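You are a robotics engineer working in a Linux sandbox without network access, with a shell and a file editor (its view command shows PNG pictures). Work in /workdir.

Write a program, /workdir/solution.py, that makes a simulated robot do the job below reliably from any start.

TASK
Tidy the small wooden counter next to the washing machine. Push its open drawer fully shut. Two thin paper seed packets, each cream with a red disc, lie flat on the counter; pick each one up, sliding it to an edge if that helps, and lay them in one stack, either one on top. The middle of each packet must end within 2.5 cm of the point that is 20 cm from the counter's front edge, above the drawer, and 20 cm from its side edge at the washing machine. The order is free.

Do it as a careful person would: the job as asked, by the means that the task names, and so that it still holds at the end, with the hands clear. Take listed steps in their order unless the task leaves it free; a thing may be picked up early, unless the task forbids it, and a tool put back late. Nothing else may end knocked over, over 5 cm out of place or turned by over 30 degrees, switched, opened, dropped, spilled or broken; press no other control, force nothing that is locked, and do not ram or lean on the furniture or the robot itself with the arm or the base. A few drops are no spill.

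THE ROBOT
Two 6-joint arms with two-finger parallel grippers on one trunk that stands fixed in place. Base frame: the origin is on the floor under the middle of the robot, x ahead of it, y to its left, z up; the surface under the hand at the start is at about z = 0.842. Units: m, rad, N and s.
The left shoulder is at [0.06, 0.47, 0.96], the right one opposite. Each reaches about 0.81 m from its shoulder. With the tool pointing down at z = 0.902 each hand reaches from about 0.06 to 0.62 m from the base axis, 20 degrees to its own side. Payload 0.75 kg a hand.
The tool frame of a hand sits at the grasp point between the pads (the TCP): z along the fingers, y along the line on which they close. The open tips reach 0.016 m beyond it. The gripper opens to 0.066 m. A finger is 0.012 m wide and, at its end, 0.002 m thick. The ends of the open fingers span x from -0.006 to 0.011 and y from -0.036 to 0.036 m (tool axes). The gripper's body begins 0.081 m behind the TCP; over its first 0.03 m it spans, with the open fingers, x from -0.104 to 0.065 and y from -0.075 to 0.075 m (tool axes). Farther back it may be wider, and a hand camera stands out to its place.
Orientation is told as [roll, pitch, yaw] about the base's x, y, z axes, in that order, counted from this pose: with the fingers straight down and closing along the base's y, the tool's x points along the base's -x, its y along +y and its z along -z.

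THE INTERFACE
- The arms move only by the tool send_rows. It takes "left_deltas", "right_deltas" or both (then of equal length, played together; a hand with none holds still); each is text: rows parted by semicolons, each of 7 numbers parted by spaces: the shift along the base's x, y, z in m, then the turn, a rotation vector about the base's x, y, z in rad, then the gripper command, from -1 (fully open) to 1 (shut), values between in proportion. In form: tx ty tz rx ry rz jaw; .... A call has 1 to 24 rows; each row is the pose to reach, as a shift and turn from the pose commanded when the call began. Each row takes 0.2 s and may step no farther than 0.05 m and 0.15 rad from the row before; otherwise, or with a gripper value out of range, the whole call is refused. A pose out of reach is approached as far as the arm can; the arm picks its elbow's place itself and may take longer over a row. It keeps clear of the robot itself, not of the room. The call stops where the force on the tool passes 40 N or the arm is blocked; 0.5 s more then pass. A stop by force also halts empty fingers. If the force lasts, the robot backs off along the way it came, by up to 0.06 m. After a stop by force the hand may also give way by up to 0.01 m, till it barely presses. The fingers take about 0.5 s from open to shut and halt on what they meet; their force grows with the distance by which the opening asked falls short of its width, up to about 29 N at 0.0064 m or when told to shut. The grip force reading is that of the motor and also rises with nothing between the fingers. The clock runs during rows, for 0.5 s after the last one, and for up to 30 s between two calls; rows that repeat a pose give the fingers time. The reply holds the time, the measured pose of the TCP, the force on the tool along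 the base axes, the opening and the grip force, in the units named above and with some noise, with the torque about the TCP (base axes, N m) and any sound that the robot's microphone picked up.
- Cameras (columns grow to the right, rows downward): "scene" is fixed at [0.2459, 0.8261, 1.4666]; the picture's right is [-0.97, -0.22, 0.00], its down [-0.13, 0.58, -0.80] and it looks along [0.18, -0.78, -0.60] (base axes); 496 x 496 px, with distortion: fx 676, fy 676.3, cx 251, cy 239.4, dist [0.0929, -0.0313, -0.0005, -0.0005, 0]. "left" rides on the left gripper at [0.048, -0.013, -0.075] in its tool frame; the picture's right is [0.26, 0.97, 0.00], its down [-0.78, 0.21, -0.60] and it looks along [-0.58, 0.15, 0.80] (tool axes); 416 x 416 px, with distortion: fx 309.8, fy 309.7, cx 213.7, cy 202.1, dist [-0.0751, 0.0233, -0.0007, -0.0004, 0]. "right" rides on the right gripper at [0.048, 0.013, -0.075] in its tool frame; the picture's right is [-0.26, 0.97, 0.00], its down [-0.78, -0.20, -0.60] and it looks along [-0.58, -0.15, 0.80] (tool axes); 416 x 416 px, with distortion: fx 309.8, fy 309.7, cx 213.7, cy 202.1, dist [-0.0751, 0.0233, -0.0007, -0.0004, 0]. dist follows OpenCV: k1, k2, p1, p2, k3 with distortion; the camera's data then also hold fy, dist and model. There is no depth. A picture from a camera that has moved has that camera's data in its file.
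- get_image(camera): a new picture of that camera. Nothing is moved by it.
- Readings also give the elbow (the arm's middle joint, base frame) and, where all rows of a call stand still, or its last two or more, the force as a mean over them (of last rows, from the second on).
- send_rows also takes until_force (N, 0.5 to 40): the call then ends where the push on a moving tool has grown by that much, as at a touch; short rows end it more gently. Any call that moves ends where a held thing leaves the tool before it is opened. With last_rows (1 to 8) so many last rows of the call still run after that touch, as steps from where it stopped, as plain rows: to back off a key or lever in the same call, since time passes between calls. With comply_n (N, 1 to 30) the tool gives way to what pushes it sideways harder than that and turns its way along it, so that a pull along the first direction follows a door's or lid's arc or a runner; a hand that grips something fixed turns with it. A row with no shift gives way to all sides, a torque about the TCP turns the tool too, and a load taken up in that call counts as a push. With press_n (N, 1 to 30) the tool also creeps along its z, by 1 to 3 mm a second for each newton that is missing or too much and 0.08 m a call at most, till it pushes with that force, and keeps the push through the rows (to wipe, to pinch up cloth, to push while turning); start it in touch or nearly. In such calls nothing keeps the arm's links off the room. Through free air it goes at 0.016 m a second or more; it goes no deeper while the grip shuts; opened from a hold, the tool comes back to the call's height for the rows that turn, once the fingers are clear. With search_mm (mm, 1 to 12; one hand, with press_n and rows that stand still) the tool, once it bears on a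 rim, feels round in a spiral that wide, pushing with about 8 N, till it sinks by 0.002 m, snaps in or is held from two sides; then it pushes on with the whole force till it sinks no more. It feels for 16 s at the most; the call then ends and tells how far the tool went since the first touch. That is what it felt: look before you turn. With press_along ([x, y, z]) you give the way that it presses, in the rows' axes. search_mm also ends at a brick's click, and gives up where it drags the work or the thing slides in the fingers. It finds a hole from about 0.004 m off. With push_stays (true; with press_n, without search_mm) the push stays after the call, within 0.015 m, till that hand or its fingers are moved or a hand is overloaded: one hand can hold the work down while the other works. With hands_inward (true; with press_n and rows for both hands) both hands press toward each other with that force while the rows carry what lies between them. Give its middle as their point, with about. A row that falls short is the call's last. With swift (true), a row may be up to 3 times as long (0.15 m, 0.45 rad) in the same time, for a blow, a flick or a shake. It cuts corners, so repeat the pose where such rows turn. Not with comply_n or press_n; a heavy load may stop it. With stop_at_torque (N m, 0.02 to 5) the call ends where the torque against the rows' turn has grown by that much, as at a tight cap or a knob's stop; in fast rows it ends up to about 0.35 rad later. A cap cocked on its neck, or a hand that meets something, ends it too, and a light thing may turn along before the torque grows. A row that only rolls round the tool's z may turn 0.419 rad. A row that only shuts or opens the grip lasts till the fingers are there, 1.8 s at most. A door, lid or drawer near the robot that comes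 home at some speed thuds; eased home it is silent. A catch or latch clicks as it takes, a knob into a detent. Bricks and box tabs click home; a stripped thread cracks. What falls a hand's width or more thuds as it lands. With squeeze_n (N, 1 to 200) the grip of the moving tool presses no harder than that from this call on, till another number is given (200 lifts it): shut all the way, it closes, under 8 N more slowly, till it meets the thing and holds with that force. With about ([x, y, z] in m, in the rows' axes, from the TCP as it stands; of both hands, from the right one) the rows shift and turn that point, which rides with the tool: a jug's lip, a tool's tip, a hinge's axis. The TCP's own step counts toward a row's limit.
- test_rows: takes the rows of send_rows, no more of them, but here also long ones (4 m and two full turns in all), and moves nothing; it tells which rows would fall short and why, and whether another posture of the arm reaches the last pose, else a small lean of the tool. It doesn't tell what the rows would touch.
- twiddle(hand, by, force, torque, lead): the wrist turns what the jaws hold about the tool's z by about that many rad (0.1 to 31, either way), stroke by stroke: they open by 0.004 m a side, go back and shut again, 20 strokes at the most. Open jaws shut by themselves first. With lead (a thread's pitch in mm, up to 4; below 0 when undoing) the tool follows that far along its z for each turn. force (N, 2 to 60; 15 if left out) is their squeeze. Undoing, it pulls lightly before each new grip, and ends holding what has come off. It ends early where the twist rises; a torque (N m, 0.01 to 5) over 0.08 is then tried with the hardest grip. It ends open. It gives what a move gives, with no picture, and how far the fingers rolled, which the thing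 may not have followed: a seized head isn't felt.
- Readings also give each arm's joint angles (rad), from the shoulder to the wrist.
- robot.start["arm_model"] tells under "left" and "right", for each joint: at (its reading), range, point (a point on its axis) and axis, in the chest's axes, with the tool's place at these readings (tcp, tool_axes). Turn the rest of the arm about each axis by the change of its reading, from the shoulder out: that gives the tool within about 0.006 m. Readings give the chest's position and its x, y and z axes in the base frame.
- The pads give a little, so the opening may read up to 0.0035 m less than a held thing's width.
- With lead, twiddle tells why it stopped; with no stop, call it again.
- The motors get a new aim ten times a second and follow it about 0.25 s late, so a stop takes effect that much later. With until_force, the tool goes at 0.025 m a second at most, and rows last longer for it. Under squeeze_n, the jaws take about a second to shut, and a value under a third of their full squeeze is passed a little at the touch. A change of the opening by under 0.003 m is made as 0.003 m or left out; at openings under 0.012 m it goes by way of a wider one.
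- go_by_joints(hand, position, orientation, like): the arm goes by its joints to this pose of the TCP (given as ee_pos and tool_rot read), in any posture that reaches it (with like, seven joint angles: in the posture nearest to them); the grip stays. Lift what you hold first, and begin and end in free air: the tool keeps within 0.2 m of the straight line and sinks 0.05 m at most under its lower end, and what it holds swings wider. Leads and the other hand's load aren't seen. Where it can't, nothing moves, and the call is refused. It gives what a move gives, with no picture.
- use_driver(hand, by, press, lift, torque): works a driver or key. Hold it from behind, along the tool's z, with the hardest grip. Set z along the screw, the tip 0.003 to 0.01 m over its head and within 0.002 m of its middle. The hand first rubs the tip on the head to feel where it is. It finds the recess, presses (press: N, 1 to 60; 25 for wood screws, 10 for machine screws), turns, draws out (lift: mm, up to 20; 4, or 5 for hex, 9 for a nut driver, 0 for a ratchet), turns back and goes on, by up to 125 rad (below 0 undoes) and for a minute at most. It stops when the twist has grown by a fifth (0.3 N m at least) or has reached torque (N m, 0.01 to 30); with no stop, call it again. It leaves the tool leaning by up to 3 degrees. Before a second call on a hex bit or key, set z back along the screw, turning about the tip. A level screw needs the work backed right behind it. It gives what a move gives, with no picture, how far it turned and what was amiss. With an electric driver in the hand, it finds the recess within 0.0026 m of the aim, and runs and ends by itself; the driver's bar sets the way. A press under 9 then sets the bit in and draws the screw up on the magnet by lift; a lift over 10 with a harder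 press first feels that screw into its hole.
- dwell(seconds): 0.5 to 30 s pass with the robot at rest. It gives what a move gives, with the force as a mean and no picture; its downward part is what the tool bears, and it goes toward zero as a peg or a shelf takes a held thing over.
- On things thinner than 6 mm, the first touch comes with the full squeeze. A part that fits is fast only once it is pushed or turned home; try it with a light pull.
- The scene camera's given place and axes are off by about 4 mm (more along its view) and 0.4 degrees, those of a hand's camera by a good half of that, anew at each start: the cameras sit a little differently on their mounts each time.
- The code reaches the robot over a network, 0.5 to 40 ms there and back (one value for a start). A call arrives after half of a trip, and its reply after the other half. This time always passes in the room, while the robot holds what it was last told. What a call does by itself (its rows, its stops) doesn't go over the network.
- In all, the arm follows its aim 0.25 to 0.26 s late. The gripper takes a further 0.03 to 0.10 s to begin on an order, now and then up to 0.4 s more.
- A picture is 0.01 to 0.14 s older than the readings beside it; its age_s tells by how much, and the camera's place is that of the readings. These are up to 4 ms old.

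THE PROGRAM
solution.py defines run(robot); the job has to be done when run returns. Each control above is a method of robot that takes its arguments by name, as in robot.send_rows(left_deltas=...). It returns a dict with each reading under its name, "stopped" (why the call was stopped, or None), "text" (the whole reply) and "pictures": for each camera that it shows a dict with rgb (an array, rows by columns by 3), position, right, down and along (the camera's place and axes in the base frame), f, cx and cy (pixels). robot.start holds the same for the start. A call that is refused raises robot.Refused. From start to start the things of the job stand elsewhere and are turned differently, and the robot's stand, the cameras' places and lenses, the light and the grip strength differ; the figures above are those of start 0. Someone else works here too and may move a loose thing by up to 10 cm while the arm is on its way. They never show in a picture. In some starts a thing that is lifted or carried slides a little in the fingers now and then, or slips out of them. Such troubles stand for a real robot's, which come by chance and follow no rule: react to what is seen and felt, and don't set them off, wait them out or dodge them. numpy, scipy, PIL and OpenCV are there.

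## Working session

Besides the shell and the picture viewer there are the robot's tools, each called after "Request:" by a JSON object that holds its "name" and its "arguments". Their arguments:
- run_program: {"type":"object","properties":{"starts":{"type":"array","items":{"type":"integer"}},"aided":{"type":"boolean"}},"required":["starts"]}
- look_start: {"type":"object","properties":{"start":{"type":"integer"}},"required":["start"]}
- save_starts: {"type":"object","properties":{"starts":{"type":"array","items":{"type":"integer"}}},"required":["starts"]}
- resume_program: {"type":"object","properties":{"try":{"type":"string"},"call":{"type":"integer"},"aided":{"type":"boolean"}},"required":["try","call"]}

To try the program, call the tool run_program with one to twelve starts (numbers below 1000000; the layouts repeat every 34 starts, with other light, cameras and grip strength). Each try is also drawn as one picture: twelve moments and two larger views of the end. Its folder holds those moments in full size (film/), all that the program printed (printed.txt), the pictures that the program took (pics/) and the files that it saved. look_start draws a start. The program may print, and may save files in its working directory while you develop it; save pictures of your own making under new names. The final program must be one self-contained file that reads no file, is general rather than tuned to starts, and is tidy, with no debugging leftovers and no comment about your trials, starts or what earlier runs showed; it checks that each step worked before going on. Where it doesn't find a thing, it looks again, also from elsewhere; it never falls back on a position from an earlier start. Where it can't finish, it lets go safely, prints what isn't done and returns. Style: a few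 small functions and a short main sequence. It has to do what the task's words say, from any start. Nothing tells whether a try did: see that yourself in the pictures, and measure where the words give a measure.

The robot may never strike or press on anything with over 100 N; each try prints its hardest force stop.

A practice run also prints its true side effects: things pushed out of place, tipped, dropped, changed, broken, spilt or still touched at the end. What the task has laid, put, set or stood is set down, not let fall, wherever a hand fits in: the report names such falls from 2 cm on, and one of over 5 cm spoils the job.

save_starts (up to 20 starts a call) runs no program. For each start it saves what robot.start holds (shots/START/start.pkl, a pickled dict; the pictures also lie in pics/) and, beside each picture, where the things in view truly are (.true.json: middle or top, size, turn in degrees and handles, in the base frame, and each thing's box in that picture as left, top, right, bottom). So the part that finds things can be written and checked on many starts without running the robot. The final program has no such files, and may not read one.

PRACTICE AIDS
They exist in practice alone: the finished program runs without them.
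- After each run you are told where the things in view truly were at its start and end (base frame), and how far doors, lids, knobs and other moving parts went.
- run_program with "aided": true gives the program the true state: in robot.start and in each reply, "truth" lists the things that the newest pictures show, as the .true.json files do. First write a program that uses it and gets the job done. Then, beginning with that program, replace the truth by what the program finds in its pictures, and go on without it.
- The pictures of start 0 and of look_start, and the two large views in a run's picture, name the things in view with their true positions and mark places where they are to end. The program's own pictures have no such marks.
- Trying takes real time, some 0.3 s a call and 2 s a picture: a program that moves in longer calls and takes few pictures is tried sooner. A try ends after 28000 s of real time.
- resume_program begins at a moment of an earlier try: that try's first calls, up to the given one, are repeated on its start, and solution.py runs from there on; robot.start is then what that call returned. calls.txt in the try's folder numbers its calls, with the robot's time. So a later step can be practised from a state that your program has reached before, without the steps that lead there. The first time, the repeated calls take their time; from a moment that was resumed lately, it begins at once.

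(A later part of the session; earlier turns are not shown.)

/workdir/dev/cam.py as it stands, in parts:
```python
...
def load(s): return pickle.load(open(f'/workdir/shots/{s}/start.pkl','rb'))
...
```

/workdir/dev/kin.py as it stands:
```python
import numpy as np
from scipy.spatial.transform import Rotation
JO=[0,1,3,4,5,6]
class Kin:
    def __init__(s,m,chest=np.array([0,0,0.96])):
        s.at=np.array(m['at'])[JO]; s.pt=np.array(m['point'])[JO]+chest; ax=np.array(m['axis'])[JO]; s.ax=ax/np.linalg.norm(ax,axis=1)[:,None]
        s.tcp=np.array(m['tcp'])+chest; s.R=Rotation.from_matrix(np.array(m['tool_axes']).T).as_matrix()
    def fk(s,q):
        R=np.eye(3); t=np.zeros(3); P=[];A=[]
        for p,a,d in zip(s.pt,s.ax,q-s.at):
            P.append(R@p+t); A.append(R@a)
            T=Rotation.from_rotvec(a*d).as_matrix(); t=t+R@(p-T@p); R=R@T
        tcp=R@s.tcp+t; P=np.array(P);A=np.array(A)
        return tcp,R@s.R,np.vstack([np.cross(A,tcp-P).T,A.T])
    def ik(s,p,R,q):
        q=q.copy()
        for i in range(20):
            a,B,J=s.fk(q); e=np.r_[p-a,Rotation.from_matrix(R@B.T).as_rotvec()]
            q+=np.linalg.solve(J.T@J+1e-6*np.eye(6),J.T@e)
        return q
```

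View /workdir/start0/pics/000_scene.png

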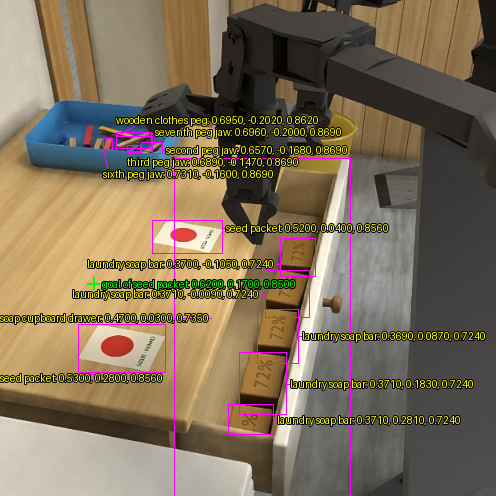

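```bash
cd /workdir && cat dev/e1.py; echo ------; cat dev/e2.py; echo ------; cat dev/e3.py; echo -----; cat dev/e4.py; echo ----; cat dev/b.py; echo; cat dev/cam.py; cat dev/a.py
```

```text
def run(robot):
    L = Hand(robot, 'left'); Rr = Hand(robot, 'right')
    print(type(robot.start.get('truth')), [a for a in dir(robot) if not a.startswith('_')])
    t0=time.time()
    r = Rr.go([0.25, -0.35, 1.1], aim(20, 90)); print(r['text']); print(list(r.keys()), list(r['pictures']), time.time()-t0)
    for y in (0.28, 0.04, -0.05):
        for head in (0, -25):
            for dip in (0, 15):
                for roll in (90, -90):
                    print(y, head, dip, roll, aim(head,dip,roll)[:,1], L.test([0.41, y, 0.856], aim(head, dip, roll))[:300])
    L.go([0.29, 0.14, 0.95], aim(0, 75), jaw=1); L.show('above')
    r=robot.get_image(camera='left'); print(r['text'], list(r.keys()))
    L.go([0.285, 0.14, 0.785], aim(0, 75)); L.show('down')
    robot.get_image(camera='scene')
    for x, dip in ((0.32, 70), (0.35, 60), (0.38, 50), (0.40, 45), (0.42, 45), (0.43,45), (0.44,45), (0.45,45)):
        L.go([x, 0.14, 0.785], aim(0, dip), step=0.01, hold=2); L.show('push')
        print([l for l in L.r['text'].split('\n') if not l.startswith(('left','right','chest','time'))])
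    r=robot.get_image(camera='scene'); print(things(r,'soap cupboard drawer'))
    L.go([0.36, 0.14, 0.82]); L.go([0.36, 0.14, 1.0]); L.show('up')
------
def run(robot):
    L = Hand(robot, 'left')
    ps = packets(robot); c = np.array(max(ps, key=lambda p: p['centre'][1])['centre'])
    R = aim(-10, 75)
    L.go(c + [0.015, 0, 0.09], R, jaw=1); L.show('above')
    robot.get_image(camera='left')
    L.go(c + [0.015, 0, 0.04], R); L.show('above')
    L.shift([0, 0, -0.04], step=0.002, until_force=3); L.show('touch'); extra(L)
    robot.get_image(camera='left'); packets(robot)
    L.shift([-0.04, 0, 0], step=0.005, press_n=4, press_along=[0, 0, -1]); L.show('slide'); extra(L)
    packets(robot)
    L.shift([-0.06, 0, 0], step=0.005, press_n=4, press_along=[0, 0, -1]); L.show('slide'); extra(L)
    robot.get_image(camera='left'); packets(robot)
    L.shift([0, 0, 0.04], step=0.01); L.show('up')
    robot.get_image(camera='left'); packets(robot)
------
def run(robot):
    L = Hand(robot, 'left')
    ps = packets(robot); c = np.array(max(ps, key=lambda p: p['centre'][1])['centre'])
    L.go([0.42, c[1], 0.96]); 
    R = aim(-15, 15, 90)
    L.go([0.36, c[1]+0.01, 0.93], aim(-15, 45, 90), jaw=-0.3); L.show('turned')
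    L.go([0.35, c[1]+0.012, 0.857], R); L.show('pre')
    L.go([0.35, c[1]+0.012, 0.857], R); L.show('pre')
    robot.get_image(camera='left'); packets(robot)
    L.go([0.392, c[1], 0.857], R, step=0.01); L.show('in')
    robot.get_image(camera='left'); packets(robot)
    L.shift([0,0,0], jaw=1, hold=4); L.show('shut'); extra(L)
    robot.get_image(camera='left'); packets(robot)
    L.go([0.40, c[1], 0.91], aim(-15, 45, 90), step=0.01, turn=0.06); L.show('lift'); extra(L)
    robot.get_image(camera='left'); packets(robot)
    L.go([0.59, 0.178, 0.93], aim(-15, 45, 90), step=0.02); L.show('carry'); extra(L)
    robot.get_image(camera='left'); packets(robot)
    for z in (0.90, 0.885, 0.875):
        L.go([0.59, 0.178, z], aim(-15, 45, 90), step=0.005); L.show('lower'); extra(L)
        robot.get_image(camera='left'); packets(robot)
    L.shift([0,0,0], jaw=0.6, hold=3); L.show('open'); extra(L)
    robot.get_image(camera='left'); packets(robot)
    L.shift([-0.04,0.01,0.01], step=0.005); L.show('back'); extra(L)
    robot.get_image(camera='left'); packets(robot)
-----
def run(robot):
    L = Hand(robot, 'left'); Rr = Hand(robot, 'right')
    Rr.go([0.15, -0.2, 1.0], aim(70, 90))
    L.go([0.15, 0.2, 1.0], aim(-70, 90)); L.show('park')
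    r = snap(robot, L, 'park', 'scene')
    ps = sorted(things(r, 'seed packet'), key=lambda p: -p['centre'][1])
    c1, c2 = [np.array(p['centre']) for p in ps]
    L.go([0.35, 0.2, 1.0], aim(-30, 75))
    for tag, c, off, R in [('press1', c1, [0.03, 0, 0.07], aim(-25, 75)), ('press1b', c1, [0.03, 0, 0.045], aim(-25, 75)),
                           ('press2', c2, [0.02, 0, 0.07], aim(-40, 60)), ('press2b', c2, [0.02, 0, 0.045], aim(-40, 60)),
                           ('lay2', c2, [-0.03, 0, 0.09], aim(0, 45, 90)),
                           ('lay1', c1, [-0.03, 0, 0.09], aim(0, 45, 90)), ('lay1b', c1, [-0.03, 0, 0.06], aim(0, 45, 90)),
                           ('grasp1', c1, [-0.05, 0, 0.08], aim(0, 25, 90)), ('grasp1b', c1, [-0.06, 0, 0.06], aim(0, 25, 90)),
                           ('grasp2', c2, [-0.06, 0, 0.08], aim(0, 25, 90))]:
        if tag == 'lay2': L.shift([-0.03, 0.05, 0.08])
        n = settle(L, c + off, R); L.show(tag + str(n)); snap(robot, L, tag)
    dump()
----
from vis import *
import cam,time
np.set_printoptions(precision=1,suppress=True,linewidth=200)
E=[]
for s in range(74):
    d=cam.load(s); A=cam.truth(s); T=[t for t in A if t['name']=='seed packet']; top=[t for t in A if t['name']=='folding top'][0]['top']; c0=np.array([top[0]-0.23,top[1]+0.34,0.855])
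    v=View(d['pictures']['scene']); P=find_packets(v); C=find_front(v,True)
    if C is None: print(s,'none'); continue
    e=(C.corner-c0)[:2]*1000
    E.append(np.r_[e,np.degrees(yaw_of(C.rot)),C.a,C.b,min(lettering(v,p) for p in P),max(abs(np.degrees(yaw_of(p.rot))) for p in P)])
    if abs(e-[-110,0]).max()>18 or min(C.a,C.b)<0.15: print(s,e,np.round(E[-1][2:],2).tolist())
E=np.array(E); np.set_printoptions(precision=3); print(len(E),E.mean(0),E.std(0),E.min(0),E.max(0),sep='\n')

import pickle,json,numpy as np,cv2
def load(s): return pickle.load(open(f'/workdir/shots/{s}/start.pkl','rb'))
def truth(s):
    out=[]
    for c in ['scene','left','right']:
        for t in json.load(open(f'/workdir/shots/{s}/pics/000_{c}.true.json'))['things']:
            t=dict(t); t.pop('box',None)
            if t not in out: out.append(t)
    return out
def Rm(p): return np.array([p['right'],p['down'],p['along']],float)
def K(p): return np.array([[p['f'],0,p['cx']],[0,p['fy'],p['cy']],[0,0,1.]])
def proj(p,X):
    X=np.asarray(X,float); c=(X-np.array(p['position']))@Rm(p).T
    x=c[...,0]/c[...,2]; y=c[...,1]/c[...,2]
    k1,k2,p1,p2,k3=p['dist']; r=x*x+y*y; g=1+k1*r+k2*r*r+k3*r**3
    return np.stack([p['f']*(x*g+2*p1*x*y+p2*(r+2*x*x))+p['cx'],p['fy']*(y*g+p1*(r+2*y*y)+2*p2*x*y)+p['cy']],-1)
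def ray(p,uv):
    n=cv2.undistortPoints(np.asarray(uv,float).reshape(-1,1,2),K(p),np.array(p['dist'],float)).reshape(-1,2)
    return np.c_[n,np.ones(len(n))]@Rm(p)
def onz(p,uv,z):
    d=ray(p,uv); o=np.array(p['position']); return o+d*((z-o[2])/d[:,2])[:,None]
def top(p,z,x0=0.1,x1=1.0,y0=-0.45,y1=0.55,res=0.002):
    xs=np.arange(x1,x0,-res); ys=np.arange(y1,y0,-res)
    X,Y=np.meshgrid(xs,ys,indexing='ij')
    uv=proj(p,np.stack([X,Y,np.full_like(X,z)],-1)).astype(np.float32)
    return cv2.remap(p['rgb'],uv[...,0],uv[...,1],cv2.INTER_CUBIC)
def loadpic(path):
    p=json.load(open(path[:-4]+'.json')); p['rgb']=cv2.imread(path)[...,::-1].copy(); return p
from vis import *
import pickle,glob,sys,time
np.set_printoptions(precision=1,suppress=True,linewidth=200)
for f in sorted(glob.glob('/workdir/runs/007*/data.pkl')):
    D=pickle.load(open(f,'rb'))
    ps=sorted([t for t in D[0]['truth'] if t['name']=='seed packet'],key=lambda p:-p['centre'][1])
    for d in D[1:]:
        if 'b' in d['tag'] and 'press' in d['tag']: continue
        t=ps[0 if '1' in d['tag'] else 1]; C=np.array(t['own_corners']); c=C.mean(0); c[2]=0.856; e=C[0]+C[1]-C[2]-C[3]; Rt=turn('z',np.arctan2(e[1],e[0]))
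        t0=time.time(); P=find_packets(View(d['pic']),True); t0=time.time()-t0
        if not P: print(d['tag'],'none'); continue
        r=min(P,key=lambda k:np.linalg.norm(k.pos-c))
        E=Rt@r.rot.T; tcp=E@(d['p']-r.pos)+c
        print(f"{d['tag']:8s} {len(P)} {r.support:.2f} {t0:.2f}s",(tcp-d['p'])*1000,np.degrees(Rotation.from_matrix(E).as_rotvec()))
```

```bash
cd /workdir && python3 - <<'E'
import pickle,pprint
s=pickle.load(open('shots/0/start.pkl','rb'))
print(s.keys())
pprint.pprint(s['arm_model'],width=200,compact=True)
print(s['text'])
import json
print(json.dumps(json.load(open([f for f in __import__('glob').glob('shots/0/**/*scene*.true.json',recursive=True)][0])))[:5000])
E
```

```text
dict_keys(['stopped', 'text', 'time', 'left_ee_pos', 'left_tool_rot', 'left_contact_force', 'left_torque', 'left_opening', 'left_gripper_force', 'left_joint angles', 'left_elbow', 'right_ee_pos', 'right_tool_rot', 'right_contact_force', 'right_torque', 'right_opening', 'right_gripper_force', 'right_joint angles', 'right_elbow', 'chest position', 'chest axes', 'pictures', 'arm_model'])
{'left': {'at': [0.62919, 0.10245, 0.0, 1.46869, 0.00297, 1.58214, 0.62867],
          'axis': [[0.0, 0.0, -1.0], [0.5885, 0.8085, 0.0], [0.0, 0.0, 0.0], [0.5885, 0.8085, 0.0], [-0.8085, 0.5885, 0.0005], [0.5885, 0.8085, -0.003], [0.0113, -0.0045, 0.9999]],
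          'point': [[0.06, 0.47, -0.048], [0.06, 0.47, 0.0], [0.06, 0.47, 0.0], [0.1327, 0.4171, 0.2923], [0.2944, 0.2994, 0.2922], [0.3753, 0.2405, 0.2922], [0.3741, 0.241, 0.1875]],
          'range': [[-3.05433, 3.05433], [-1.81514, 1.22173], [0.0, 0.0], [0.03491, 3.10669], [-3.05433, 3.05433], [-1.8326, 2.19911], [-3.05433, 3.05433]],
          'slides': [False, False, False, False, False, False, False],
          'tcp': [0.3731, 0.2414, 0.0925],
          'tool_axes': [[-0.9999, -0.0004, 0.0105], [-0.0003, 1.0, 0.0045], [-0.0105, 0.0045, -0.9999]]},
 'right': {'at': [0.95923, 0.55659, 0.0, 0.9327, 0.0014, 1.66696, 0.95749],
           'axis': [[0.0, 0.0, 1.0], [-0.8188, 0.5741, 0.0], [0.0, 0.0, 0.0], [-0.8188, 0.5741, 0.0], [0.5722, 0.816, 0.0813], [-0.8188, 0.574, 0.0014], [-0.0096, -0.0112, -0.9999]],
           'point': [[0.06, -0.47, -0.0481], [0.06, -0.47, 0.0], [0.06, -0.47, 0.0], [0.18, -0.2988, 0.2233], [0.2945, -0.1356, 0.2395], [0.3517, -0.054, 0.2476], [0.3507, -0.0552, 0.1429]],
           'range': [[-3.05433, 3.05433], [-1.81514, 1.22173], [0.0, 0.0], [0.03491, 3.10669], [-3.05433, 3.05433], [-1.8326, 2.19911], [-3.05433, 3.05433]],
           'slides': [False, False, False, False, False, False, False],
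           'tcp': [0.3499, -0.0563, 0.0479],
           'tool_axes': [[-1.0, -0.001, 0.0088], [-0.0011, 0.9999, -0.0112], [-0.0088, -0.0112, -0.9999]]}}
time: 0.0
left_ee_pos: [0.3731, 0.2416, 1.0523]
left_tool_rot: [0.005, 0.011, 0.0]
left_contact_force: [-0.3, -0.8, 0.5]
left_torque: [0.04, 0.02, 0.0]
left_opening: 0.066
left_gripper_force: 0.0
left_joint angles: [0.628, 0.103, 0.0, 1.47, 0.003, 1.583, 0.628]
left_elbow: [0.133, 0.4169, 1.2521]
right_ee_pos: [0.3497, -0.0562, 1.0078]
right_tool_rot: [-0.01, 0.009, 0.0]
right_contact_force: [0.6, 0.4, 1.0]
right_torque: [-0.04, 0.05, 0.01]
right_opening: 0.066
right_gripper_force: 0.1
right_joint angles: [0.96, 0.557, 0.0, 0.932, 0.002, 1.667, 0.958]
right_elbow: [0.1801, -0.299, 1.1831]
chest position: [-0.0, 0.0, 0.96]
chest axes: [[1.0, -0.0002, 0.0], [0.0002, 1.0, 0.0], [0.0, 0.0, 1.0]]
{"time_s": 0.0, "things": [{"name": "soap cupboard drawer", "centre": [0.47, 0.03, 0.735], "handles": [[0.287, 0.03, 0.755]], "moves": "slides", "axis": [-1.0, 0.0, 0.0], "now": 0.12, "shut_open": [0.0, 0.336], "box": [174, 158, 350, 499]}, {"name": "seed packet", "centre": [0.53, 0.28, 0.856], "corners": [[0.575, 0.249, 0.855], [0.576, 0.309, 0.855], [0.486, 0.311, 0.855], [0.485, 0.251, 0.855]], "top_z": 0.856, "own_corners": [[0.575, 0.249, 0.855], [0.576, 0.309, 0.855], [0.486, 0.311, 0.855], [0.485, 0.251, 0.855]], "lies_open": 1.0, "box": [78, 324, 165, 372]}, {"name": "folding top", "top": [0.65, 0.03, 0.855], "size": [0.64, 0.4], "yaw": -90.0}, {"name": "seed packet", "centre": [0.52, 0.04, 0.856], "corners": [[0.567, 0.067, 0.855], [0.477, 0.072, 0.855], [0.473, 0.013, 0.855], [0.563, 0.008, 0.855]], "top_z": 0.856, "own_corners": [[0.563, 0.008, 0.855], [0.567, 0.067, 0.855], [0.477, 0.072, 0.855], [0.473, 0.013, 0.855]], "lies_open":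 1.0, "box": [152, 220, 222, 253]}, {"name": "laundry soap bar", "centre": [0.371, -0.009, 0.724], "size": [0.08, 0.055, 0.035], "yaw": -94.0, "tilt": 0, "foot_top_z": [0.707, 0.742], "box": [265, 270, 309, 317]}, {"name": "laundry soap bar", "centre": [0.37, -0.105, 0.724], "size": [0.08, 0.055, 0.035], "yaw": -86.0, "tilt": 0, "foot_top_z": [0.707, 0.742], "box": [280, 238, 315, 276]}, {"name": "laundry soap bar", "centre": [0.369, 0.087, 0.724], "size": [0.08, 0.055, 0.035], "yaw": -86.0, "tilt": 0, "foot_top_z": [0.707, 0.742], "box": [257, 309, 298, 363]}, {"name": "laundry soap bar", "centre": [0.371, 0.281, 0.724], "size": [0.08, 0.055, 0.035], "yaw": -88.0, "tilt": 0, "foot_top_z": [0.707, 0.742], "box": [228, 404, 273, 434]}, {"name": "laundry soap bar", "centre": [0.371, 0.183, 0.724], "size": [0.08, 0.055, 0.035], "yaw": -88.0, "tilt": 0, "foot_top_z": [0.707, 0.742], "box": [239, 352, 286, 414]}, {"name": "second peg jaw", "centre": [0.657, -0.168, 0.869], "handles": [[0.667, -0.14, 0.87]], "moves": "turns", "axis": [-0.94, 0.34, 0.0], "pivot": [0.657, -0.168, 0.865], "now": -0.0, "shut_open": [0.0, 9.0], "box": [141, 142, 162, 153]}, {"name": "washing machine start button", "centre": [0.334, 0.445, 0.76], "handles": [[0.332, 0.445, 0.76]], "moves": "slides", "axis": [1.0, 0.0, 0.0], "now": -0.0, "shut_open": [0.0, 0.002]}, {"name": "third peg jaw", "centre": [0.689, -0.147, 0.869], "handles": [[0.683, -0.176, 0.87]], "moves": "turns", "axis": [0.98, -0.2, 0.0], "pivot": [0.689, -0.147, 0.865], "now": -0.0, "shut_open": [0.0, 9.0], "box": [127, 145, 140, 152]}, {"name": "seventh peg jaw", "centre": [0.696, -0.2, 0.869], "handles": [[0.68, -0.226, 0.87]], "moves": "turns", "axis": [0.84, -0.54, 0.0], "pivot": [0.696, -0.201, 0.865], "now": -0.0, "shut_open": [0.0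, 9.0], "box": [116, 132, 151, 148]}, {"name": "wooden clothes peg", "centre": [0.695, -0.202, 0.862], "size": [0.072, 0.01, 0.006], "yaw": 57.0, "tilt": 0, "foot_top_z": [0.859, 0.865], "box": [116, 136, 152, 151]}, {"name": "sixth peg jaw", "centre": [0.731, -0.16, 0.869], "handles": [[0.738, -0.19, 0.87]], "moves": "turns", "axis": [0.97, 0.24, 0.0], "pivot": [0.731, -0.161, 0.865], "now": -0.0, "shut_open": [0.0, 9.0], "box": [103, 138, 112, 149]}, {"name": "red clothes peg", "centre": [0.731, -0.163, 0.862], "size": [0.072, 0.01, 0.006], "yaw": 104.0, "tilt": 0, "foot_top_z": [0.859, 0.865]}]}
```

```bash
cd /workdir && cut -c1-260 runs/005_start0/printed.txt; echo; cut -c1-260 runs/006_start0/printed.txt; echo; grep -v "^[0-9.-]* -\?[0-9]* [0-9]* -\?90" runs/004_start0/printed.txt | tail -32 | cut -c1-260
```

```text
   packet [0.53, 0.28, 0.856] [[0.575, 0.249, 0.855], [0.576, 0.309, 0.855], [0.486, 0.311, 0.855], [0.485, 0.251, 0.855]] 1.0
   packet [0.52, 0.04, 0.856] [[0.563, 0.008, 0.855], [0.567, 0.067, 0.855], [0.477, 0.072, 0.855], [0.473, 0.013, 0.855]] 1.0
above          t=22.3 p=[0.5409 0.279  0.9608] head=-14.5 dip=74.4 xz=-15.5 F=[-16.1   6.4  -3.4] open=0.0 gf=0.1 q=[ 0.393  0.396  1.377 -0.044  1.1    0.255] stop=None
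above          t=23.3 p=[0.5476 0.2794 0.8992] head=-12.2 dip=74.9 xz=-15.1 F=[ 2.9 -0.1  5.5] open=0.0 gf=0.0 q=[ 0.391  0.482  1.45  -0.056  0.951  0.241] stop=None
touch          t=27.0 p=[0.5484 0.2784 0.872 ] head=-12.2 dip=74.8 xz=-15.2 F=[-2.6  0.9 -0.4] open=0.0 gf=0.0 q=[ 0.391  0.52   1.484 -0.061  0.878  0.244] stop=stopped in row 16 (left hand): the force on the tool changed by as much as was asked; the commande
      ['stops so far: 2, the hardest at 57 N', "stopped in row 16 (left hand): the force on the tool changed by as much as was asked; the commanded pose now lies on the row's line, as far along as the tool got"]
   packet [0.53, 0.28, 0.855] [[0.575, 0.249, 0.855], [0.576, 0.309, 0.855], [0.486, 0.311, 0.855], [0.485, 0.251, 0.855]] 1.0
   packet [0.52, 0.04, 0.856] [[0.563, 0.008, 0.855], [0.567, 0.067, 0.855], [0.477, 0.072, 0.855], [0.473, 0.013, 0.855]] 1.0
slide          t=29.3 p=[0.5148 0.28   0.8721] head=-11.8 dip=73.9 xz=-16.1 F=[15.9 -4.6 10. ] open=0.0 gf=0.0 q=[ 0.419  0.419  1.66  -0.082  0.791  0.293] stop=None
      ['stops so far: 2, the hardest at 57 N']
   packet [0.497, 0.281, 0.855] [[0.541, 0.25, 0.855], [0.542, 0.31, 0.855], [0.452, 0.312, 0.855], [0.451, 0.252, 0.855]] 1.0
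   packet [0.52, 0.04, 0.856] [[0.563, 0.008, 0.855], [0.567, 0.067, 0.855], [0.477, 0.072, 0.855], [0.473, 0.013, 0.855]] 1.0
slide          t=32.2 p=[0.4549 0.2791 0.8727] head=-12.1 dip=73.7 xz=-16.3 F=[14.1 -5.  10.4] open=0.0 gf=0.1 q=[ 0.485  0.267  1.902 -0.117  0.702  0.387] stop=None
      ['stops so far: 2, the hardest at 57 N']
   packet [0.436, 0.28, 0.855] [[0.481, 0.249, 0.855], [0.482, 0.309, 0.855], [0.392, 0.311, 0.852], [0.391, 0.251, 0.853]] 1.0
   packet [0.52, 0.04, 0.856] [[0.563, 0.008, 0.855], [0.567, 0.067, 0.855], [0.477, 0.072, 0.855], [0.473, 0.013, 0.855]] 1.0
up             t=33.6 p=[0.4449 0.2826 0.8907] head=-8.4 dip=76.9 xz=-13.1 F=[-0.6  0.5 -9.2] open=0.0 gf=0.0 q=[ 0.489  0.232  1.873 -0.105  0.822  0.374] stop=None
   packet [0.426, 0.282, 0.855] [[0.471, 0.252, 0.855], [0.471, 0.312, 0.855], [0.381, 0.313, 0.85], [0.381, 0.253, 0.85]] 1.0
   packet [0.52, 0.04, 0.856] [[0.563, 0.008, 0.855], [0.567, 0.067, 0.855], [0.477, 0.072, 0.855], [0.473, 0.013, 0.855]] 1.0

   packet [0.426, 0.282, 0.855] [[0.471, 0.252, 0.855], [0.471, 0.312, 0.855], [0.381, 0.313, 0.85], [0.381, 0.253, 0.85]] 1.0
   packet [0.52, 0.04, 0.856] [[0.563, 0.008, 0.855], [0.567, 0.067, 0.855], [0.477, 0.072, 0.855], [0.473, 0.013, 0.855]] 1.0
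turned         t=38.2 p=[0.363  0.2889 0.9392] head=-17.3 dip=47.4 xz=-1.3 F=[10.2 -7.6 -1.3] open=0.0424 gf=0.0 q=[ 0.682 -0.25   2.461 -0.869  0.339 -0.41 ] stop=None
pre            t=40.1 p=[0.3515 0.2927 0.8655] head=-15.5 dip=13.7 xz=-0.1 F=[ 4.4 -4.7  6.8] open=0.0424 gf=0.1 q=[ 0.878  0.403  2.768 -2.536  1.356  1.588] stop=None
pre            t=40.8 p=[0.3487 0.2935 0.8572] head=-15.2 dip=14.9 xz=0.2 F=[ 2.1 -0.5  7.4] open=0.0424 gf=0.0 q=[ 0.887  0.428  2.768 -2.527  1.356  1.599] stop=None
   packet [0.426, 0.282, 0.855] [[0.471, 0.252, 0.855], [0.471, 0.312, 0.855], [0.381, 0.313, 0.85], [0.381, 0.253, 0.85]] 1.0
   packet [0.52, 0.04, 0.856] [[0.563, 0.008, 0.855], [0.567, 0.067, 0.855], [0.477, 0.072, 0.855], [0.473, 0.013, 0.855]] 1.0
in             t=42.4 p=[0.3886 0.2848 0.8526] head=-14.6 dip=15.7 xz=0.2 F=[-6.4  3.5  0.5] open=0.0424 gf=0.1 q=[ 0.764  0.438  2.649 -2.625  1.25   1.538] stop=None
   packet [0.426, 0.282, 0.855] [[0.471, 0.252, 0.855], [0.471, 0.312, 0.855], [0.381, 0.313, 0.85], [0.381, 0.253, 0.85]] 1.0
   packet [0.52, 0.04, 0.856] [[0.563, 0.008, 0.855], [0.567, 0.067, 0.855], [0.477, 0.072, 0.855], [0.473, 0.013, 0.855]] 1.0
shut           t=44.2 p=[0.3892 0.2856 0.8522] head=-14.7 dip=15.9 xz=0.2 F=[-3.   4.6  0.6] open=0.0012 gf=29.3 q=[ 0.757  0.438  2.649 -2.632  1.246  1.538] stop=None
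      ['stops so far: 2, the hardest at 57 N']
   packet [0.417, 0.281, 0.859] [[0.446, 0.25, 0.89], [0.445, 0.31, 0.892], [0.384, 0.312, 0.846], [0.381, 0.253, 0.835]] 0.75
   packet [0.52, 0.04, 0.856] [[0.563, 0.008, 0.855], [0.567, 0.067, 0.855], [0.477, 0.072, 0.855], [0.473, 0.013, 0.855]] 1.0
lift           t=46.7 p=[0.3975 0.2828 0.9007] head=-14.1 dip=46.0 xz=1.1 F=[-1.5 -2.  -6.1] open=0.0012 gf=29.2 q=[ 0.648 -0.038  2.421 -1.461  0.278  0.155] stop=None
      ['stops so far: 2, the hardest at 57 N']
   packet [0.422, 0.262, 0.873] [[0.461, 0.229, 0.855], [0.465, 0.289, 0.855], [0.389, 0.293, 0.9], [0.38, 0.234, 0.892]] 0.94
   packet [0.52, 0.04, 0.856] [[0.563, 0.008, 0.855], [0.567, 0.067, 0.855], [0.477, 0.072, 0.855], [0.473, 0.013, 0.855]] 1.0
carry          t=49.7 p=[0.5908 0.1755 0.9365] head=-15.7 dip=44.0 xz=-1.0 F=[-14.    9.3   0. ] open=0.0012 gf=28.7 q=[ 0.578  0.49   1.496 -0.541  0.431 -0.834] stop=None
      ['stops so far: 2, the hardest at 57 N']
   packet [0.617, 0.155, 0.907] [[0.642, 0.125, 0.87], [0.654, 0.182, 0.879], [0.588, 0.186, 0.94], [0.579, 0.127, 0.933]] 0.77
   packet [0.52, 0.04, 0.856] [[0.563, 0.008, 0.855], [0.567, 0.067, 0.855], [0.477, 0.072, 0.855], [0.473, 0.013, 0.855]] 1.0
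lower          t=51.9 p=[0.5942 0.1776 0.9058] head=-15.0 dip=44.5 xz=-0.3 F=[ 2.9 -2.5  5.5] open=0.0012 gf=28.8 q=[ 0.572  0.545  1.511 -0.63   0.384 -0.749] stop=None
      ['stops so far: 2, the hardest at 57 N']
   packet [0.624, 0.157, 0.88] [[0.659, 0.125, 0.855], [0.664, 0.184, 0.856], [0.591, 0.189, 0.909], [0.583, 0.13, 0.903]] 0.89
   packet [0.52, 0.04, 0.856] [[0.563, 0.008, 0.855], [0.567, 0.067, 0.855], [0.477, 0.072, 0.855], [0.473, 0.013, 0.855]] 1.0
lower          t=53.5 p=[0.5905 0.1792 0.8845] head=-14.9 dip=44.9 xz=0.0 F=[ 1.7 -2.4  6.4] open=0.0012 gf=29.1 q=[ 0.574  0.571  1.543 -0.705  0.346 -0.668] stop=None
      ['stops so far: 2, the hardest at 57 N']
   packet [0.622, 0.159, 0.865] [[0.663, 0.125, 0.855], [0.668, 0.185, 0.855], [0.587, 0.191, 0.887], [0.579, 0.132, 0.881]] 0.99
   packet [0.52, 0.04, 0.856] [[0.563, 0.008, 0.855], [0.567, 0.067, 0.855], [0.477, 0.072, 0.855], [0.473, 0.013, 0.855]] 1.0
lower          t=54.5 p=[0.5893 0.1775 0.875 ] head=-14.8 dip=45.0 xz=-0.0 F=[ 2.5 -1.3  5.6] open=0.0012 gf=28.6 q=[ 0.578  0.586  1.55  -0.757  0.332 -0.613] stop=None
      ['stops so far: 2, the hardest at 57 N']
   packet [0.622, 0.157, 0.859] [[0.663, 0.123, 0.855], [0.668, 0.183, 0.855], [0.586, 0.189, 0.877], [0.577, 0.13, 0.87]] 1.0
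   packet [0.52, 0.04, 0.856] [[0.563, 0.008, 0.855], [0.567, 0.067, 0.855], [0.477, 0.072, 0.855], [0.473, 0.013, 0.855]] 1.0
open           t=56.1 p=[0.5885 0.1767 0.8736] head=-15.2 dip=45.2 xz=-0.0 F=[ 2.8 -1.1  5. ] open=0.0132 gf=0.0 q=[ 0.578  0.588  1.55  -0.74   0.328 -0.634] stop=None
      ['stops so far: 2, the hardest at 57 N']
   packet [0.626, 0.155, 0.857] [[0.668, 0.121, 0.855], [0.674, 0.181, 0.855], [0.586, 0.189, 0.867], [0.579, 0.129, 0.862]] 1.0
   packet [0.52, 0.04, 0.856] [[0.563, 0.008, 0.855], [0.567, 0.067, 0.855], [0.477, 0.072, 0.855], [0.473, 0.013, 0.855]] 1.0
back           t=58.5 p=[0.5509 0.1893 0.8732] head=-14.7 dip=46.0 xz=0.5 F=[14.5 -7.8 -2.2] open=0.0124 gf=0.0 q=[ 0.602  0.489  1.726 -0.909  0.304 -0.443] stop=None
      ['stops so far: 2, the hardest at 57 N']
   packet [0.626, 0.155, 0.856] [[0.668, 0.121, 0.855], [0.674, 0.181, 0.855], [0.585, 0.189, 0.861], [0.579, 0.13, 0.858]] 1.0
   packet [0.52, 0.04, 0.856] [[0.563, 0.008, 0.855], [0.567, 0.067, 0.855], [0.477, 0.072, 0.855], [0.473, 0.013, 0.855]] 1.0

right_tool_rot: [0.016, 0.004, 0.351]
right_contact_force: [8.1, 6.9, 5.6]
right_torque: [0.1, -0.34, -0.07]
right_opening: 0.066
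right_gripper_force: 0.2
right_joint angles: [0.552, -0.414, 0.0, 1.822, 0.016, 1.735, 0.202]
right_elbow: [0.0041, -0.5049, 1.259]
right joints allow a turn about the tool's z of: [2.793, -3.142]
chest position: [-0.0, 0.0, 0.96]
chest axes: [[1.0, 0.0, 0.0], [0.0, 1.0, 0.0], [0.0, 0.0, 1.0]]
['stopped', 'text', 'time', 'left_ee_pos', 'left_tool_rot', 'left_contact_force', 'left_torque', 'left_opening', 'left_gripper_force', 'left_joint angles', 'left_elbow', 'right_ee_pos', 'right_tool_rot', 'right_contact_force', 'right_torque', 'right_opening', 
above          t=4.7 p=[0.2923 0.1407 0.9567] head=-2.1 dip=74.8 xz=-15.2 F=[ 0.6 -1.6  6.5] open=0.0 gf=21.4 q=[ 1.068  0.108  1.81  -0.253  1.098  1.169] stop=None
taken ['stopped', 'text', 'taken', 'truth', 'pictures']
down           t=6.3 p=[0.284  0.1419 0.7851] head=-0.5 dip=74.4 xz=-15.6 F=[ 2.  -2.4  5. ] open=0.0 gf=21.4 q=[ 1.091  0.426  2.025 -0.428  0.604  1.438] stop=None
push           t=8.1 p=[0.3122 0.1411 0.7805] head=1.7 dip=70.7 xz=-19.3 F=[-9.7 12.   5.3] open=0.0 gf=21.4 q=[ 1.059  0.469  1.981 -0.546  0.6    1.482] stop=None
[]
push           t=9.8 p=[0.3485 0.1392 0.7833] head=-0.2 dip=60.2 xz=-29.8 F=[-7.8  5.3  4.1] open=0.0 gf=20.9 q=[ 1.051  0.504  1.979 -0.909  0.576  1.808] stop=None
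[]
push           t=11.5 p=[0.3789 0.1374 0.7848] head=-1.3 dip=50.3 xz=-39.7 F=[-10.6   7.4   5.3] open=0.0 gf=22.4 q=[ 1.045  0.555  1.974 -1.265  0.609  2.124] stop=None
[]
push           t=13.1 p=[0.4001 0.1389 0.7864] head=0.0 dip=44.7 xz=-45.3 F=[-7.1  1.2  4.7] open=0.0 gf=21.6 q=[ 1.031  0.595  1.951 -1.417  0.665  2.243] stop=None
[]
push           t=14.4 p=[0.4193 0.1398 0.7857] head=0.1 dip=44.4 xz=-45.6 F=[-12.    5.8   8. ] open=0.0 gf=21.9 q=[ 0.991  0.616  1.909 -1.426  0.649  2.213] stop=None
[]
push           t=15.8 p=[0.4233 0.139  0.784 ] head=0.2 dip=45.5 xz=-44.5 F=[-28.   16.4  14.1] open=0.0 gf=21.5 q=[ 0.977  0.621  1.89  -1.391  0.634  2.157] stop=None
['heard: thud']
push           t=16.7 p=[0.4231 0.1365 0.7816] head=-0.3 dip=46.4 xz=-43.6 F=[-13.7   5.    7.1] open=0.0 gf=0.0 q=[ 0.976  0.627  1.88  -1.37   0.62   2.136] stop=stopped in row 2 (left hand): the force on the tool passed its limit at 57 N (the readings are f
['stops so far: 1, the hardest at 57 N', 'stopped in row 2 (left hand): the force on the tool passed its limit at 57 N (the readings are from after the stop); the commanded pose is now the measured one']
push           t=18.0 p=[0.4228 0.1359 0.7812] head=-0.4 dip=46.4 xz=-43.6 F=[-0.2 -2.6  1.1] open=0.0 gf=0.1 q=[ 0.977  0.628  1.88  -1.372  0.62   2.129] stop=stopped in row 4 (left hand): the force on the tool passed its limit at 41 N (the readings are from
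['stops so far: 2, the hardest at 57 N', 'stopped in row 4 (left hand): the force on the tool passed its limit at 41 N (the readings are from after the stop); the commanded pose is now the measured one']
[{'name': 'soap cupboard drawer', 'centre': [0.59, 0.03, 0.735], 'handles': [[0.407, 0.03, 0.755]], 'moves': 'slides', 'axis': [-1.0, 0.0, 0.0], 'now': -0.0, 'shut_open': [0.0, 0.336]}]
up             t=20.5 p=[0.3592 0.1408 0.9959] head=1.1 dip=46.5 xz=-43.4 F=[ 1.6  1.  -7.9] open=0.0 gf=0.1 q=[ 1.117  0.105  1.845 -0.831  1.002  1.489] stop=None
```

```bash
cd /workdir && cat runs/006_start0/calls.txt | cut -c1-200 | head -30; ls runs/006_start0 runs/006_start0/pics; cd dev && python3 a.py
```

```text
1 2.5 s send_rows
2 2.5 s test_rows
3 2.5 s test_rows
4 2.5 s test_rows
5 2.6 s test_rows
6 2.6 s test_rows
7 2.6 s test_rows
8 2.7 s test_rows
9 2.7 s test_rows
10 2.7 s test_rows
11 2.8 s test_rows
12 2.8 s test_rows
13 2.8 s test_rows
14 2.8 s test_rows
15 2.9 s test_rows
16 2.9 s test_rows
17 2.9 s test_rows
18 3.0 s test_rows
19 3.0 s test_rows
20 3.0 s test_rows
21 3.0 s test_rows
22 3.1 s test_rows
23 3.1 s test_rows
24 3.1 s test_rows
25 3.2 s test_rows
26 4.7 s send_rows
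27 4.7 s get_image
28 6.3 s send_rows
29 6.3 s get_image
30 8.1 s send_rows
runs/006_start0:
calls.txt
film
film.png
pics
printed.txt
solution.py

runs/006_start0/pics:
063_scene.json
063_scene.png
064_scene.json
064_scene.png
070_left.json
070_left.png
071_scene.json
071_scene.png
073_left.json
073_left.png
074_scene.json
074_scene.png
076_left.json
076_left.png
077_scene.json
077_scene.png
079_left.json
079_left.png
080_scene.json
080_scene.png
082_left.json
082_left.png
083_scene.json
083_scene.png
085_left.json
085_left.png
086_scene.json
086_scene.png
088_left.json
088_left.png
089_scene.json
089_scene.png
091_left.json
091_left.png
092_scene.json
092_scene.png
094_left.json
094_left.png
095_scene.json
095_scene.png
097_left.json
097_left.png
098_scene.json
098_scene.png
press1   1 0.40 0.05s [-47.1  -1.3  -0.3] [ -1.    0.8 176.6]
press2   1 0.58 0.05s [-0.6  4.2 -2.8] [ 2.7  0.3 -3.4]
lay2     1 0.86 0.05s [2.  3.4 6.2] [ 3.6  0.3 -2. ]
lay1     2 0.88 0.10s [1.8 3.6 2.7] [ 3.5  0.8 -2.5]
lay1b    2 0.92 0.11s [2.1 3.6 5.4] [ 3.4  0.3 -2.5]
grasp1   2 0.50 0.06s [3.4 1.8 5.2] [ 3.5 -0.8 -2.7]
grasp1b  2 0.92 0.08s [1.2 1.6 5.8] [ 3.5 -0.7 -1.8]
grasp2   1 0.78 0.05s [0.7 2.7 4.6] [ 4.3 -0.8 -1.4]
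press1   1 0.44 0.05s [-42.8  -5.   -0.7] [ -1.9  -0.5 179.9]
press2   1 0.54 0.05s [-1.1  7.8 -1.8] [ 0.2  1.7 -0.6]
lay2     1 0.83 0.05s [2.7 5.  3.6] [1.1 1.3 0.8]
lay1     2 0.82 0.09s [4.8 5.1 2.8] [1.  1.  0.4]
lay1b    2 0.91 0.10s [4.5 5.2 2.9] [0.9 0.8 0.4]
grasp1   2 0.51 0.09s [6.8 3.7 6.3] [ 0.1 -1.  -0.4]
grasp1b  2 0.89 0.12s [4.7 2.8 8.2] [ 0.2 -0.9  0.2]
grasp2   1 0.90 0.06s [2.8 4.8 6.1] [ 0.6 -0.2  0.9]
press1   1 0.45 0.05s [-39.8  -2.4   4.3] [   1.     4.1 -177.5]
press2   1 0.49 0.06s [-3.6  2.5  6.4] [-2.4  2.   1.7]
lay2     1 0.83 0.05s [-4.1  4.1  2.5] [-2.5  2.6  1.6]
lay1     2 0.83 0.11s [-4.9  5.9  0.5] [-3.1  2.   2.1]
lay1b    2 0.92 0.12s [-5.5  7.1  2.8] [-3.2  1.7  2.1]
grasp1   2 0.81 0.12s [-7.4 10.9 -2.7] [-2.4  2.2  2.1]
grasp1b  2 0.91 0.13s [-8.6 11.7 -1.7] [-2.5  2.   2.2]
grasp2   1 0.90 0.05s [-5.4  7.  -2. ] [-2.   2.5  1.7]
```

```bash
cd /workdir/dev && cat > d.py <<'E'
import pickle,glob,numpy as np
from kin import *
np.set_printoptions(precision=3,suppress=True,linewidth=200)
for f in sorted(glob.glob('/workdir/runs/008*/data.pkl')):
    m,rec=pickle.load(open(f,'rb')); K=Kin(m['left'])
    L=[];T=[]
    for r in rec:
        q=r['q'][JO]; p,R,J=K.fk(q)
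        e=np.r_[r['cp']-r['p'],Rotation.from_matrix(r['cR']@r['R'].T).as_rotvec()]
        qc=K.ik(p+e[:3],Rotation.from_rotvec(e[3:]).as_matrix()@R,q)
        L.append(qc-q); T.append(J.T@np.r_[r['F'],r['T']])
    L=np.array(L)*1000;T=np.array(T)
    print(f)
    for j in range(6):
        A=np.c_[T[:,j],np.ones(len(T))]; c=np.linalg.lstsq(A,L[:,j],rcond=None)[0]
        print(j,'coef',c,'res',(L[:,j]-A@c).std().round(2),'lag std',L[:,j].std().round(2),'pct',np.percentile(L[:,j],[5,20,50,80,95]))
E
python3 d.py
```

```text
/workdir/runs/008_start3/data.pkl
0 coef [0.312 6.989] res 4.5 lag std 4.53 pct [ 0.744  1.788  7.289 10.838 14.651]
1 coef [-4.758 -0.319] res 20.94 lag std 22.67 pct [-43.288 -23.804   2.299  14.53   32.918]
2 coef [-2.161  4.698] res 12.37 lag std 14.79 pct [-16.059  -8.934   3.838  14.847  29.993]
3 coef [  1.556 -44.114] res 14.15 lag std 14.19 pct [-71.022 -55.894 -43.716 -31.816 -23.108]
4 coef [-0.558  0.434] res 26.81 lag std 26.86 pct [-35.511 -25.124  -0.833  28.799  40.062]
5 coef [ 2.24  48.646] res 15.92 lag std 15.92 pct [25.493 35.08  45.844 64.    75.955]
/workdir/runs/008_start40/data.pkl
0 coef [0.359 6.828] res 3.8 lag std 3.86 pct [ 1.042  3.608  7.122  9.978 13.364]
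1 coef [-3.404  0.497] res 20.82 lag std 21.91 pct [-40.164 -25.914   4.405  16.921  30.703]
2 coef [-2.053  1.775] res 10.22 lag std 13.41 pct [-20.004  -8.732   3.638  14.05   20.988]
3 coef [  1.564 -43.64 ] res 13.02 lag std 13.07 pct [-63.482 -57.717 -42.76  -31.826 -26.077]
4 coef [-0.627  0.826] res 24.73 lag std 24.8 pct [-30.239 -24.128  -2.574  26.408  38.786]
5 coef [15.909 48.793] res 14.4 lag std 14.44 pct [29.01  33.691 49.717 62.362 67.835]
```

```bash
cd /workdir/dev && cat > d.py <<'E'
import pickle,glob,numpy as np
from kin import *
np.set_printoptions(precision=1,suppress=True,linewidth=200,sign=' ',floatmode='fixed')
for f in sorted(glob.glob('/workdir/runs/008*/data.pkl'))[:1]:
    m,rec=pickle.load(open(f,'rb')); K=Kin(m['left'])
    qp=None
    for r in rec[:34]:
        q=r['q'][JO]; p,R,J=K.fk(q)
        e=np.r_[r['cp']-r['p'],Rotation.from_matrix(r['cR']@r['R'].T).as_rotvec()]
        qc=K.ik(p+e[:3],Rotation.from_rotvec(e[3:]).as_matrix()@R,q)
        fm=lambda v:' '.join(f'{x:6.1f}' for x in v)
        print(fm((q-(q if qp is None else qp))*1000),'|',fm((qc-q)*1000),'|',fm(J.T@np.r_[r['F'],r['T']]),'|',fm(e[:3]*1000)); qp=q
E
python3 d.py
```

```text
   0.0    0.0    0.0    0.0    0.0    0.0 |    2.6   11.2    9.3  -56.4  -22.2   46.9 |    0.6   -3.6   -3.4   -0.2   -0.8    0.1 |    3.6    0.7   -4.4
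  -2.0   81.0  -28.0   19.0  -22.0   45.0 |   12.0   14.3   -8.7  -54.8  -16.9   64.8 |   -1.0    0.5    4.4    0.2    2.8   -0.1 |    4.7   -5.7   -0.1
 -40.0  -35.0   -2.0   59.0   43.0 -218.0 |    4.1  -32.5   12.5  -52.6  -18.4   49.8 |    1.4    2.7   -0.8    0.2   -1.7   -0.1 |    2.2    1.4   16.9
  45.0   57.0 -180.0   46.0   93.0   59.0 |   12.3   -0.1    9.0  -50.6  -22.7   55.5 |   -1.7    1.0    5.0    0.2    2.9    0.0 |    1.6   -3.4    1.4
   4.0  -50.0  276.0 -138.0 -182.0  180.0 |    8.6  -25.9   16.2  -79.4  -24.7   85.6 |    1.3    0.6   -4.6   -0.2   -2.5    0.1 |    2.7   -1.1   13.6
   5.0   -4.0 -203.0   47.0  224.0 -143.0 |   10.8  -18.6    2.1  -46.8  -15.2   42.1 |   -0.8    2.8    3.6    0.4    1.3   -0.0 |    2.3   -2.7   13.6
 -18.0   23.0   95.0  -49.0 -175.0   59.0 |    7.7    9.8   19.7  -72.4  -31.1   74.3 |    0.8   -2.9   -2.9   -0.2   -0.8    0.1 |    1.6   -0.9   -6.2
   0.0    0.0    3.0    0.0   -2.0    0.0 |    7.8   10.9   14.9  -71.0  -27.0   73.7 |    1.1   -2.4   -2.6   -0.0   -0.7    0.1 |    2.2   -1.1   -5.4
 -54.0  -98.0   39.0  117.0   32.0 -138.0 |    2.7  -34.4   20.3  -41.0  -19.7   40.2 |    1.3    0.8   -4.1   -0.2   -3.1   -0.0 |   -0.7    2.4   13.9
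  80.0   72.0  -21.0 -190.0    1.0  226.0 |   13.6   11.7   -5.1  -64.7  -10.6   65.6 |   -1.8    0.6    4.5    0.5    2.8    0.1 |    4.0   -4.9    0.9
 -61.0 -128.0  106.0  230.0  -10.0 -250.0 |    1.7  -28.3   23.8  -50.0  -35.1   53.5 |    1.6    0.5   -4.2   -0.1   -2.8   -0.0 |    1.1    2.1   10.5
  86.0   89.0  -64.0 -202.0   -9.0  210.0 |   12.3    9.6    3.6  -74.8  -21.6   76.9 |   -1.6   -0.0    4.1    0.4    2.7    0.1 |    3.8   -4.2   -0.1
   3.0   46.0   -4.0  -56.0  -17.0  116.0 |    6.5    8.9   12.4  -71.0  -20.9   79.9 |    0.3   -1.4    0.4   -0.0    0.8   -0.0 |    2.5   -0.7   -3.4
 -89.0  -89.0  112.0  118.0  -39.0 -115.0 |    4.9  -25.1   13.1  -56.2  -24.3   62.4 |    1.8    0.7   -4.1   -0.2   -2.4   -0.1 |    2.3   -0.6   12.6
 -10.0    0.0  -65.0   13.0   46.0  -42.0 |    8.5    8.0   -1.8  -60.4  -11.5   62.5 |   -0.2    0.9    4.8    0.6    2.3   -0.0 |    4.2   -1.4    0.9
  21.0  105.0 -213.0   47.0   96.0  -69.0 |   11.7    9.0   -2.1  -55.7  -15.7   53.0 |   -1.4    1.3    5.3    0.3    2.9   -0.0 |    3.8   -3.5    0.6
 361.0 -311.0  798.0 -1196.0   10.0 1403.0 |   12.0   -7.6   13.0  -47.2   40.3   54.2 |    1.5    1.8   -2.4   -0.7   -1.8    0.1 |   -0.6    0.9    7.9
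   9.0  -52.0   35.0   -2.0   58.0  -46.0 |   12.5    3.8    8.0  -36.5   41.8   57.3 |    1.9    2.0   -2.2   -0.8   -2.1   -0.0 |   -0.3    0.6    4.6
-126.0   92.0  -18.0  -83.0 -108.0   82.0 |   12.5   33.4  -16.0  -26.2   37.3   44.2 |   -0.9   -1.2    2.5    0.8    1.2    0.1 |    4.0   -4.3   -1.9
 103.0 -222.0   86.0  132.0   28.0 -178.0 |   15.2    5.9    9.9  -45.7   38.7   68.2 |    1.1    1.5   -2.7   -0.9   -1.6   -0.0 |   -0.5   -0.0    2.9
 -63.0  185.0  -60.0 -160.0   12.0  234.0 |    0.7   29.5  -11.5  -38.2   36.5   54.5 |   -1.2   -0.9    2.7    0.9    0.7    0.0 |    5.8   -0.8   -0.1
  86.0 -148.0   77.0  105.0  -37.0  -82.0 |   15.0    5.6   11.0  -51.6   30.0   70.2 |    1.2    1.8   -2.3   -0.8   -1.0   -0.1 |   -1.0   -2.0    2.3
 -82.0   33.0 -148.0   85.0  -80.0 -176.0 |    7.2   33.9   -9.8  -56.3   27.2   74.6 |   -0.6   -0.1    3.3    0.7    1.0   -0.1 |    5.0   -3.7   -3.0
  -2.0    2.0   -2.0    4.0   -2.0   -2.0 |    9.7   33.6   -8.6  -58.3   30.9   76.2 |   -0.6   -0.3    3.1    0.7    1.1   -0.1 |    4.5   -3.8   -2.9
 101.0    0.0   32.0  -27.0  138.0   58.0 |   18.3   22.7    7.2  -40.6   41.9   56.2 |    0.0   -1.3   -2.6   -0.7   -0.3    0.0 |   -0.9   -1.5   -2.9
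 -49.0  201.0  -63.0 -122.0  -19.0  185.0 |    6.4   30.6   -8.1  -44.8   29.7   64.4 |   -1.1   -0.9    2.9    1.0    1.3    0.0 |    3.5   -3.5   -2.8
 -31.0  -44.0   31.0   35.0  -32.0  -56.0 |    5.4   -1.8    6.0  -38.2   28.2   48.3 |    2.5    2.2   -2.2   -0.8   -1.6   -0.0 |    1.1    0.5    5.4
 -16.0  -17.0  -38.0   49.0  -54.0 -133.0 |    8.9   -1.1   -9.3  -44.7   32.0   58.9 |    0.6    4.1    3.4    0.8   -0.8   -0.0 |    3.8   -3.2   10.9
  53.0   -6.0  166.0 -138.0  149.0  264.0 |   10.3   13.8   -0.3  -27.9   37.4   40.1 |    0.9    1.1   -2.5   -0.8   -1.3    0.1 |    1.3   -1.4    2.4
 132.0    2.0  -16.0   86.0   78.0   -5.0 |   14.8   33.3  -14.1  -13.4   36.8   43.1 |   -1.7   -0.8    2.2    0.7    0.9   -0.1 |    1.4   -4.5   -2.1
-136.0    2.0 -192.0   66.0 -159.0 -213.0 |    6.4   -0.5  -10.0  -33.2   24.3   47.2 |   -0.1    3.5    3.7    1.0   -0.3   -0.0 |    3.0   -2.9    9.5
 -26.0 -126.0  164.0  -44.0   21.0   52.0 |   10.4    2.6   13.6  -44.0   40.8   65.4 |    2.1    2.0   -2.3   -0.8   -2.1   -0.1 |   -0.6    2.1    3.2
  14.0  759.0 -1333.0 1212.0   25.0 -1473.0 |    1.7    1.9  -10.7  -33.0   -8.6   26.6 |   -1.2    0.8    4.6    0.3    3.4   -0.0 |    4.3   -1.3    6.2
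 -28.0   93.0 -147.0   36.0   50.0 -124.0 |    2.4   -6.7   15.5  -48.5  -30.6   44.5 |   -1.9    2.3    5.9    0.4    4.3    0.0 |    3.8   -0.1    4.4
```

```bash
cd /workdir/dev && cat > d.py <<'E'
import pickle,glob,numpy as np
from kin import *
fm=lambda v:' '.join(f'{x:6.1f}' for x in v)
for f in sorted(glob.glob('/workdir/runs/008*/data.pkl')):
    m,rec=pickle.load(open(f,'rb')); K=Kin(m['left'])
    E=[]
    for r in rec:
        e=Rotation.from_matrix(r['cR']@r['R'].T).as_rotvec()
        q=r['q'][JO]; p,R,J=K.fk(q)
        E.append(np.r_[r['cp']-r['p'],e,r['R'].T@e,p-r['p'],Rotation.from_matrix(R@r['R'].T).as_rotvec()]*1000)
    E=np.array(E).reshape(4,16,-1)
    for g in E: print(fm(g.mean(0)),'|',fm(g.std(0)[:6]))
    print([r['stop'] for r in rec if r['stop']])
E
python3 d.py; python3 - <<'E'
import pickle
for s in (3,40):
    d=pickle.load(open(f'/workdir/shots/{s}/start.pkl','rb')); print(d['left_ee_pos'],d['left_tool_rot'],d['left_contact_force'],d['right_ee_pos'],d['right_tool_rot'])
E
```

```text
   2.6   -1.5    4.1   -1.7  -38.2    7.0  -38.2    3.1   -6.5   -0.1    0.0    0.1   -0.1    0.1   -0.2 |    1.3    2.4    7.7    8.1   10.7    2.9
   1.8   -1.7    2.1   -9.9  -33.6   12.0  -33.7    6.6  -14.0    0.0   -0.1   -0.0    0.0   -0.1   -0.0 |    2.3    2.0    4.5    7.7    7.3    4.0
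   1.7   -1.3   13.9  -22.3  -42.8    7.3  -47.7    1.0   -9.8   -0.0    0.0    0.1    0.3    0.2   -0.4 |    2.4    1.9    9.9   11.1    9.8    3.5
   1.4   -1.5    6.3  -15.6  -31.8   10.4  -31.9    2.7  -18.4    0.1    0.1    0.1   -0.3    0.2   -0.1 |    1.8    1.0    7.9   11.3    6.3    4.1
[]
   2.7   -1.6    4.7   -2.4  -38.5    7.2  -38.4    2.6   -7.1    0.1   -0.1    0.1   -0.3   -0.2    0.0 |    1.3    2.2    7.8    8.4   12.3    2.7
   2.1   -1.9    2.1  -12.3  -33.4   11.5  -33.5    5.1  -16.1    0.1    0.2   -0.1    0.2    0.6    0.5 |    2.3    1.9    4.1    7.0    8.0    3.6
   1.9   -2.3   13.4  -22.7  -42.1    8.4  -47.2    1.3  -11.1    0.0   -0.0   -0.0    0.2    0.0   -0.1 |    1.8    1.4    9.9   10.6   10.6    2.7
   1.7   -1.7    6.5  -17.1  -31.4   10.9  -31.5    2.5  -20.0    0.1    0.1    0.0    0.2   -0.2    0.2 |    2.0    1.9    8.2   12.1    5.6    5.0
[]
[0.3136, 0.1657, 1.06] [0.01, 0.007, -0.002] [-0.1, 0.4, -0.2] [0.2627, -0.1241, 1.0775] [-0.011, 0.004, -0.002]
[0.3154, 0.161, 1.0811] [0.009, 0.01, 0.0] [0.0, 0.0, 0.5] [0.2777, -0.084, 1.0584] [-0.011, 0.003, 0.0]
```

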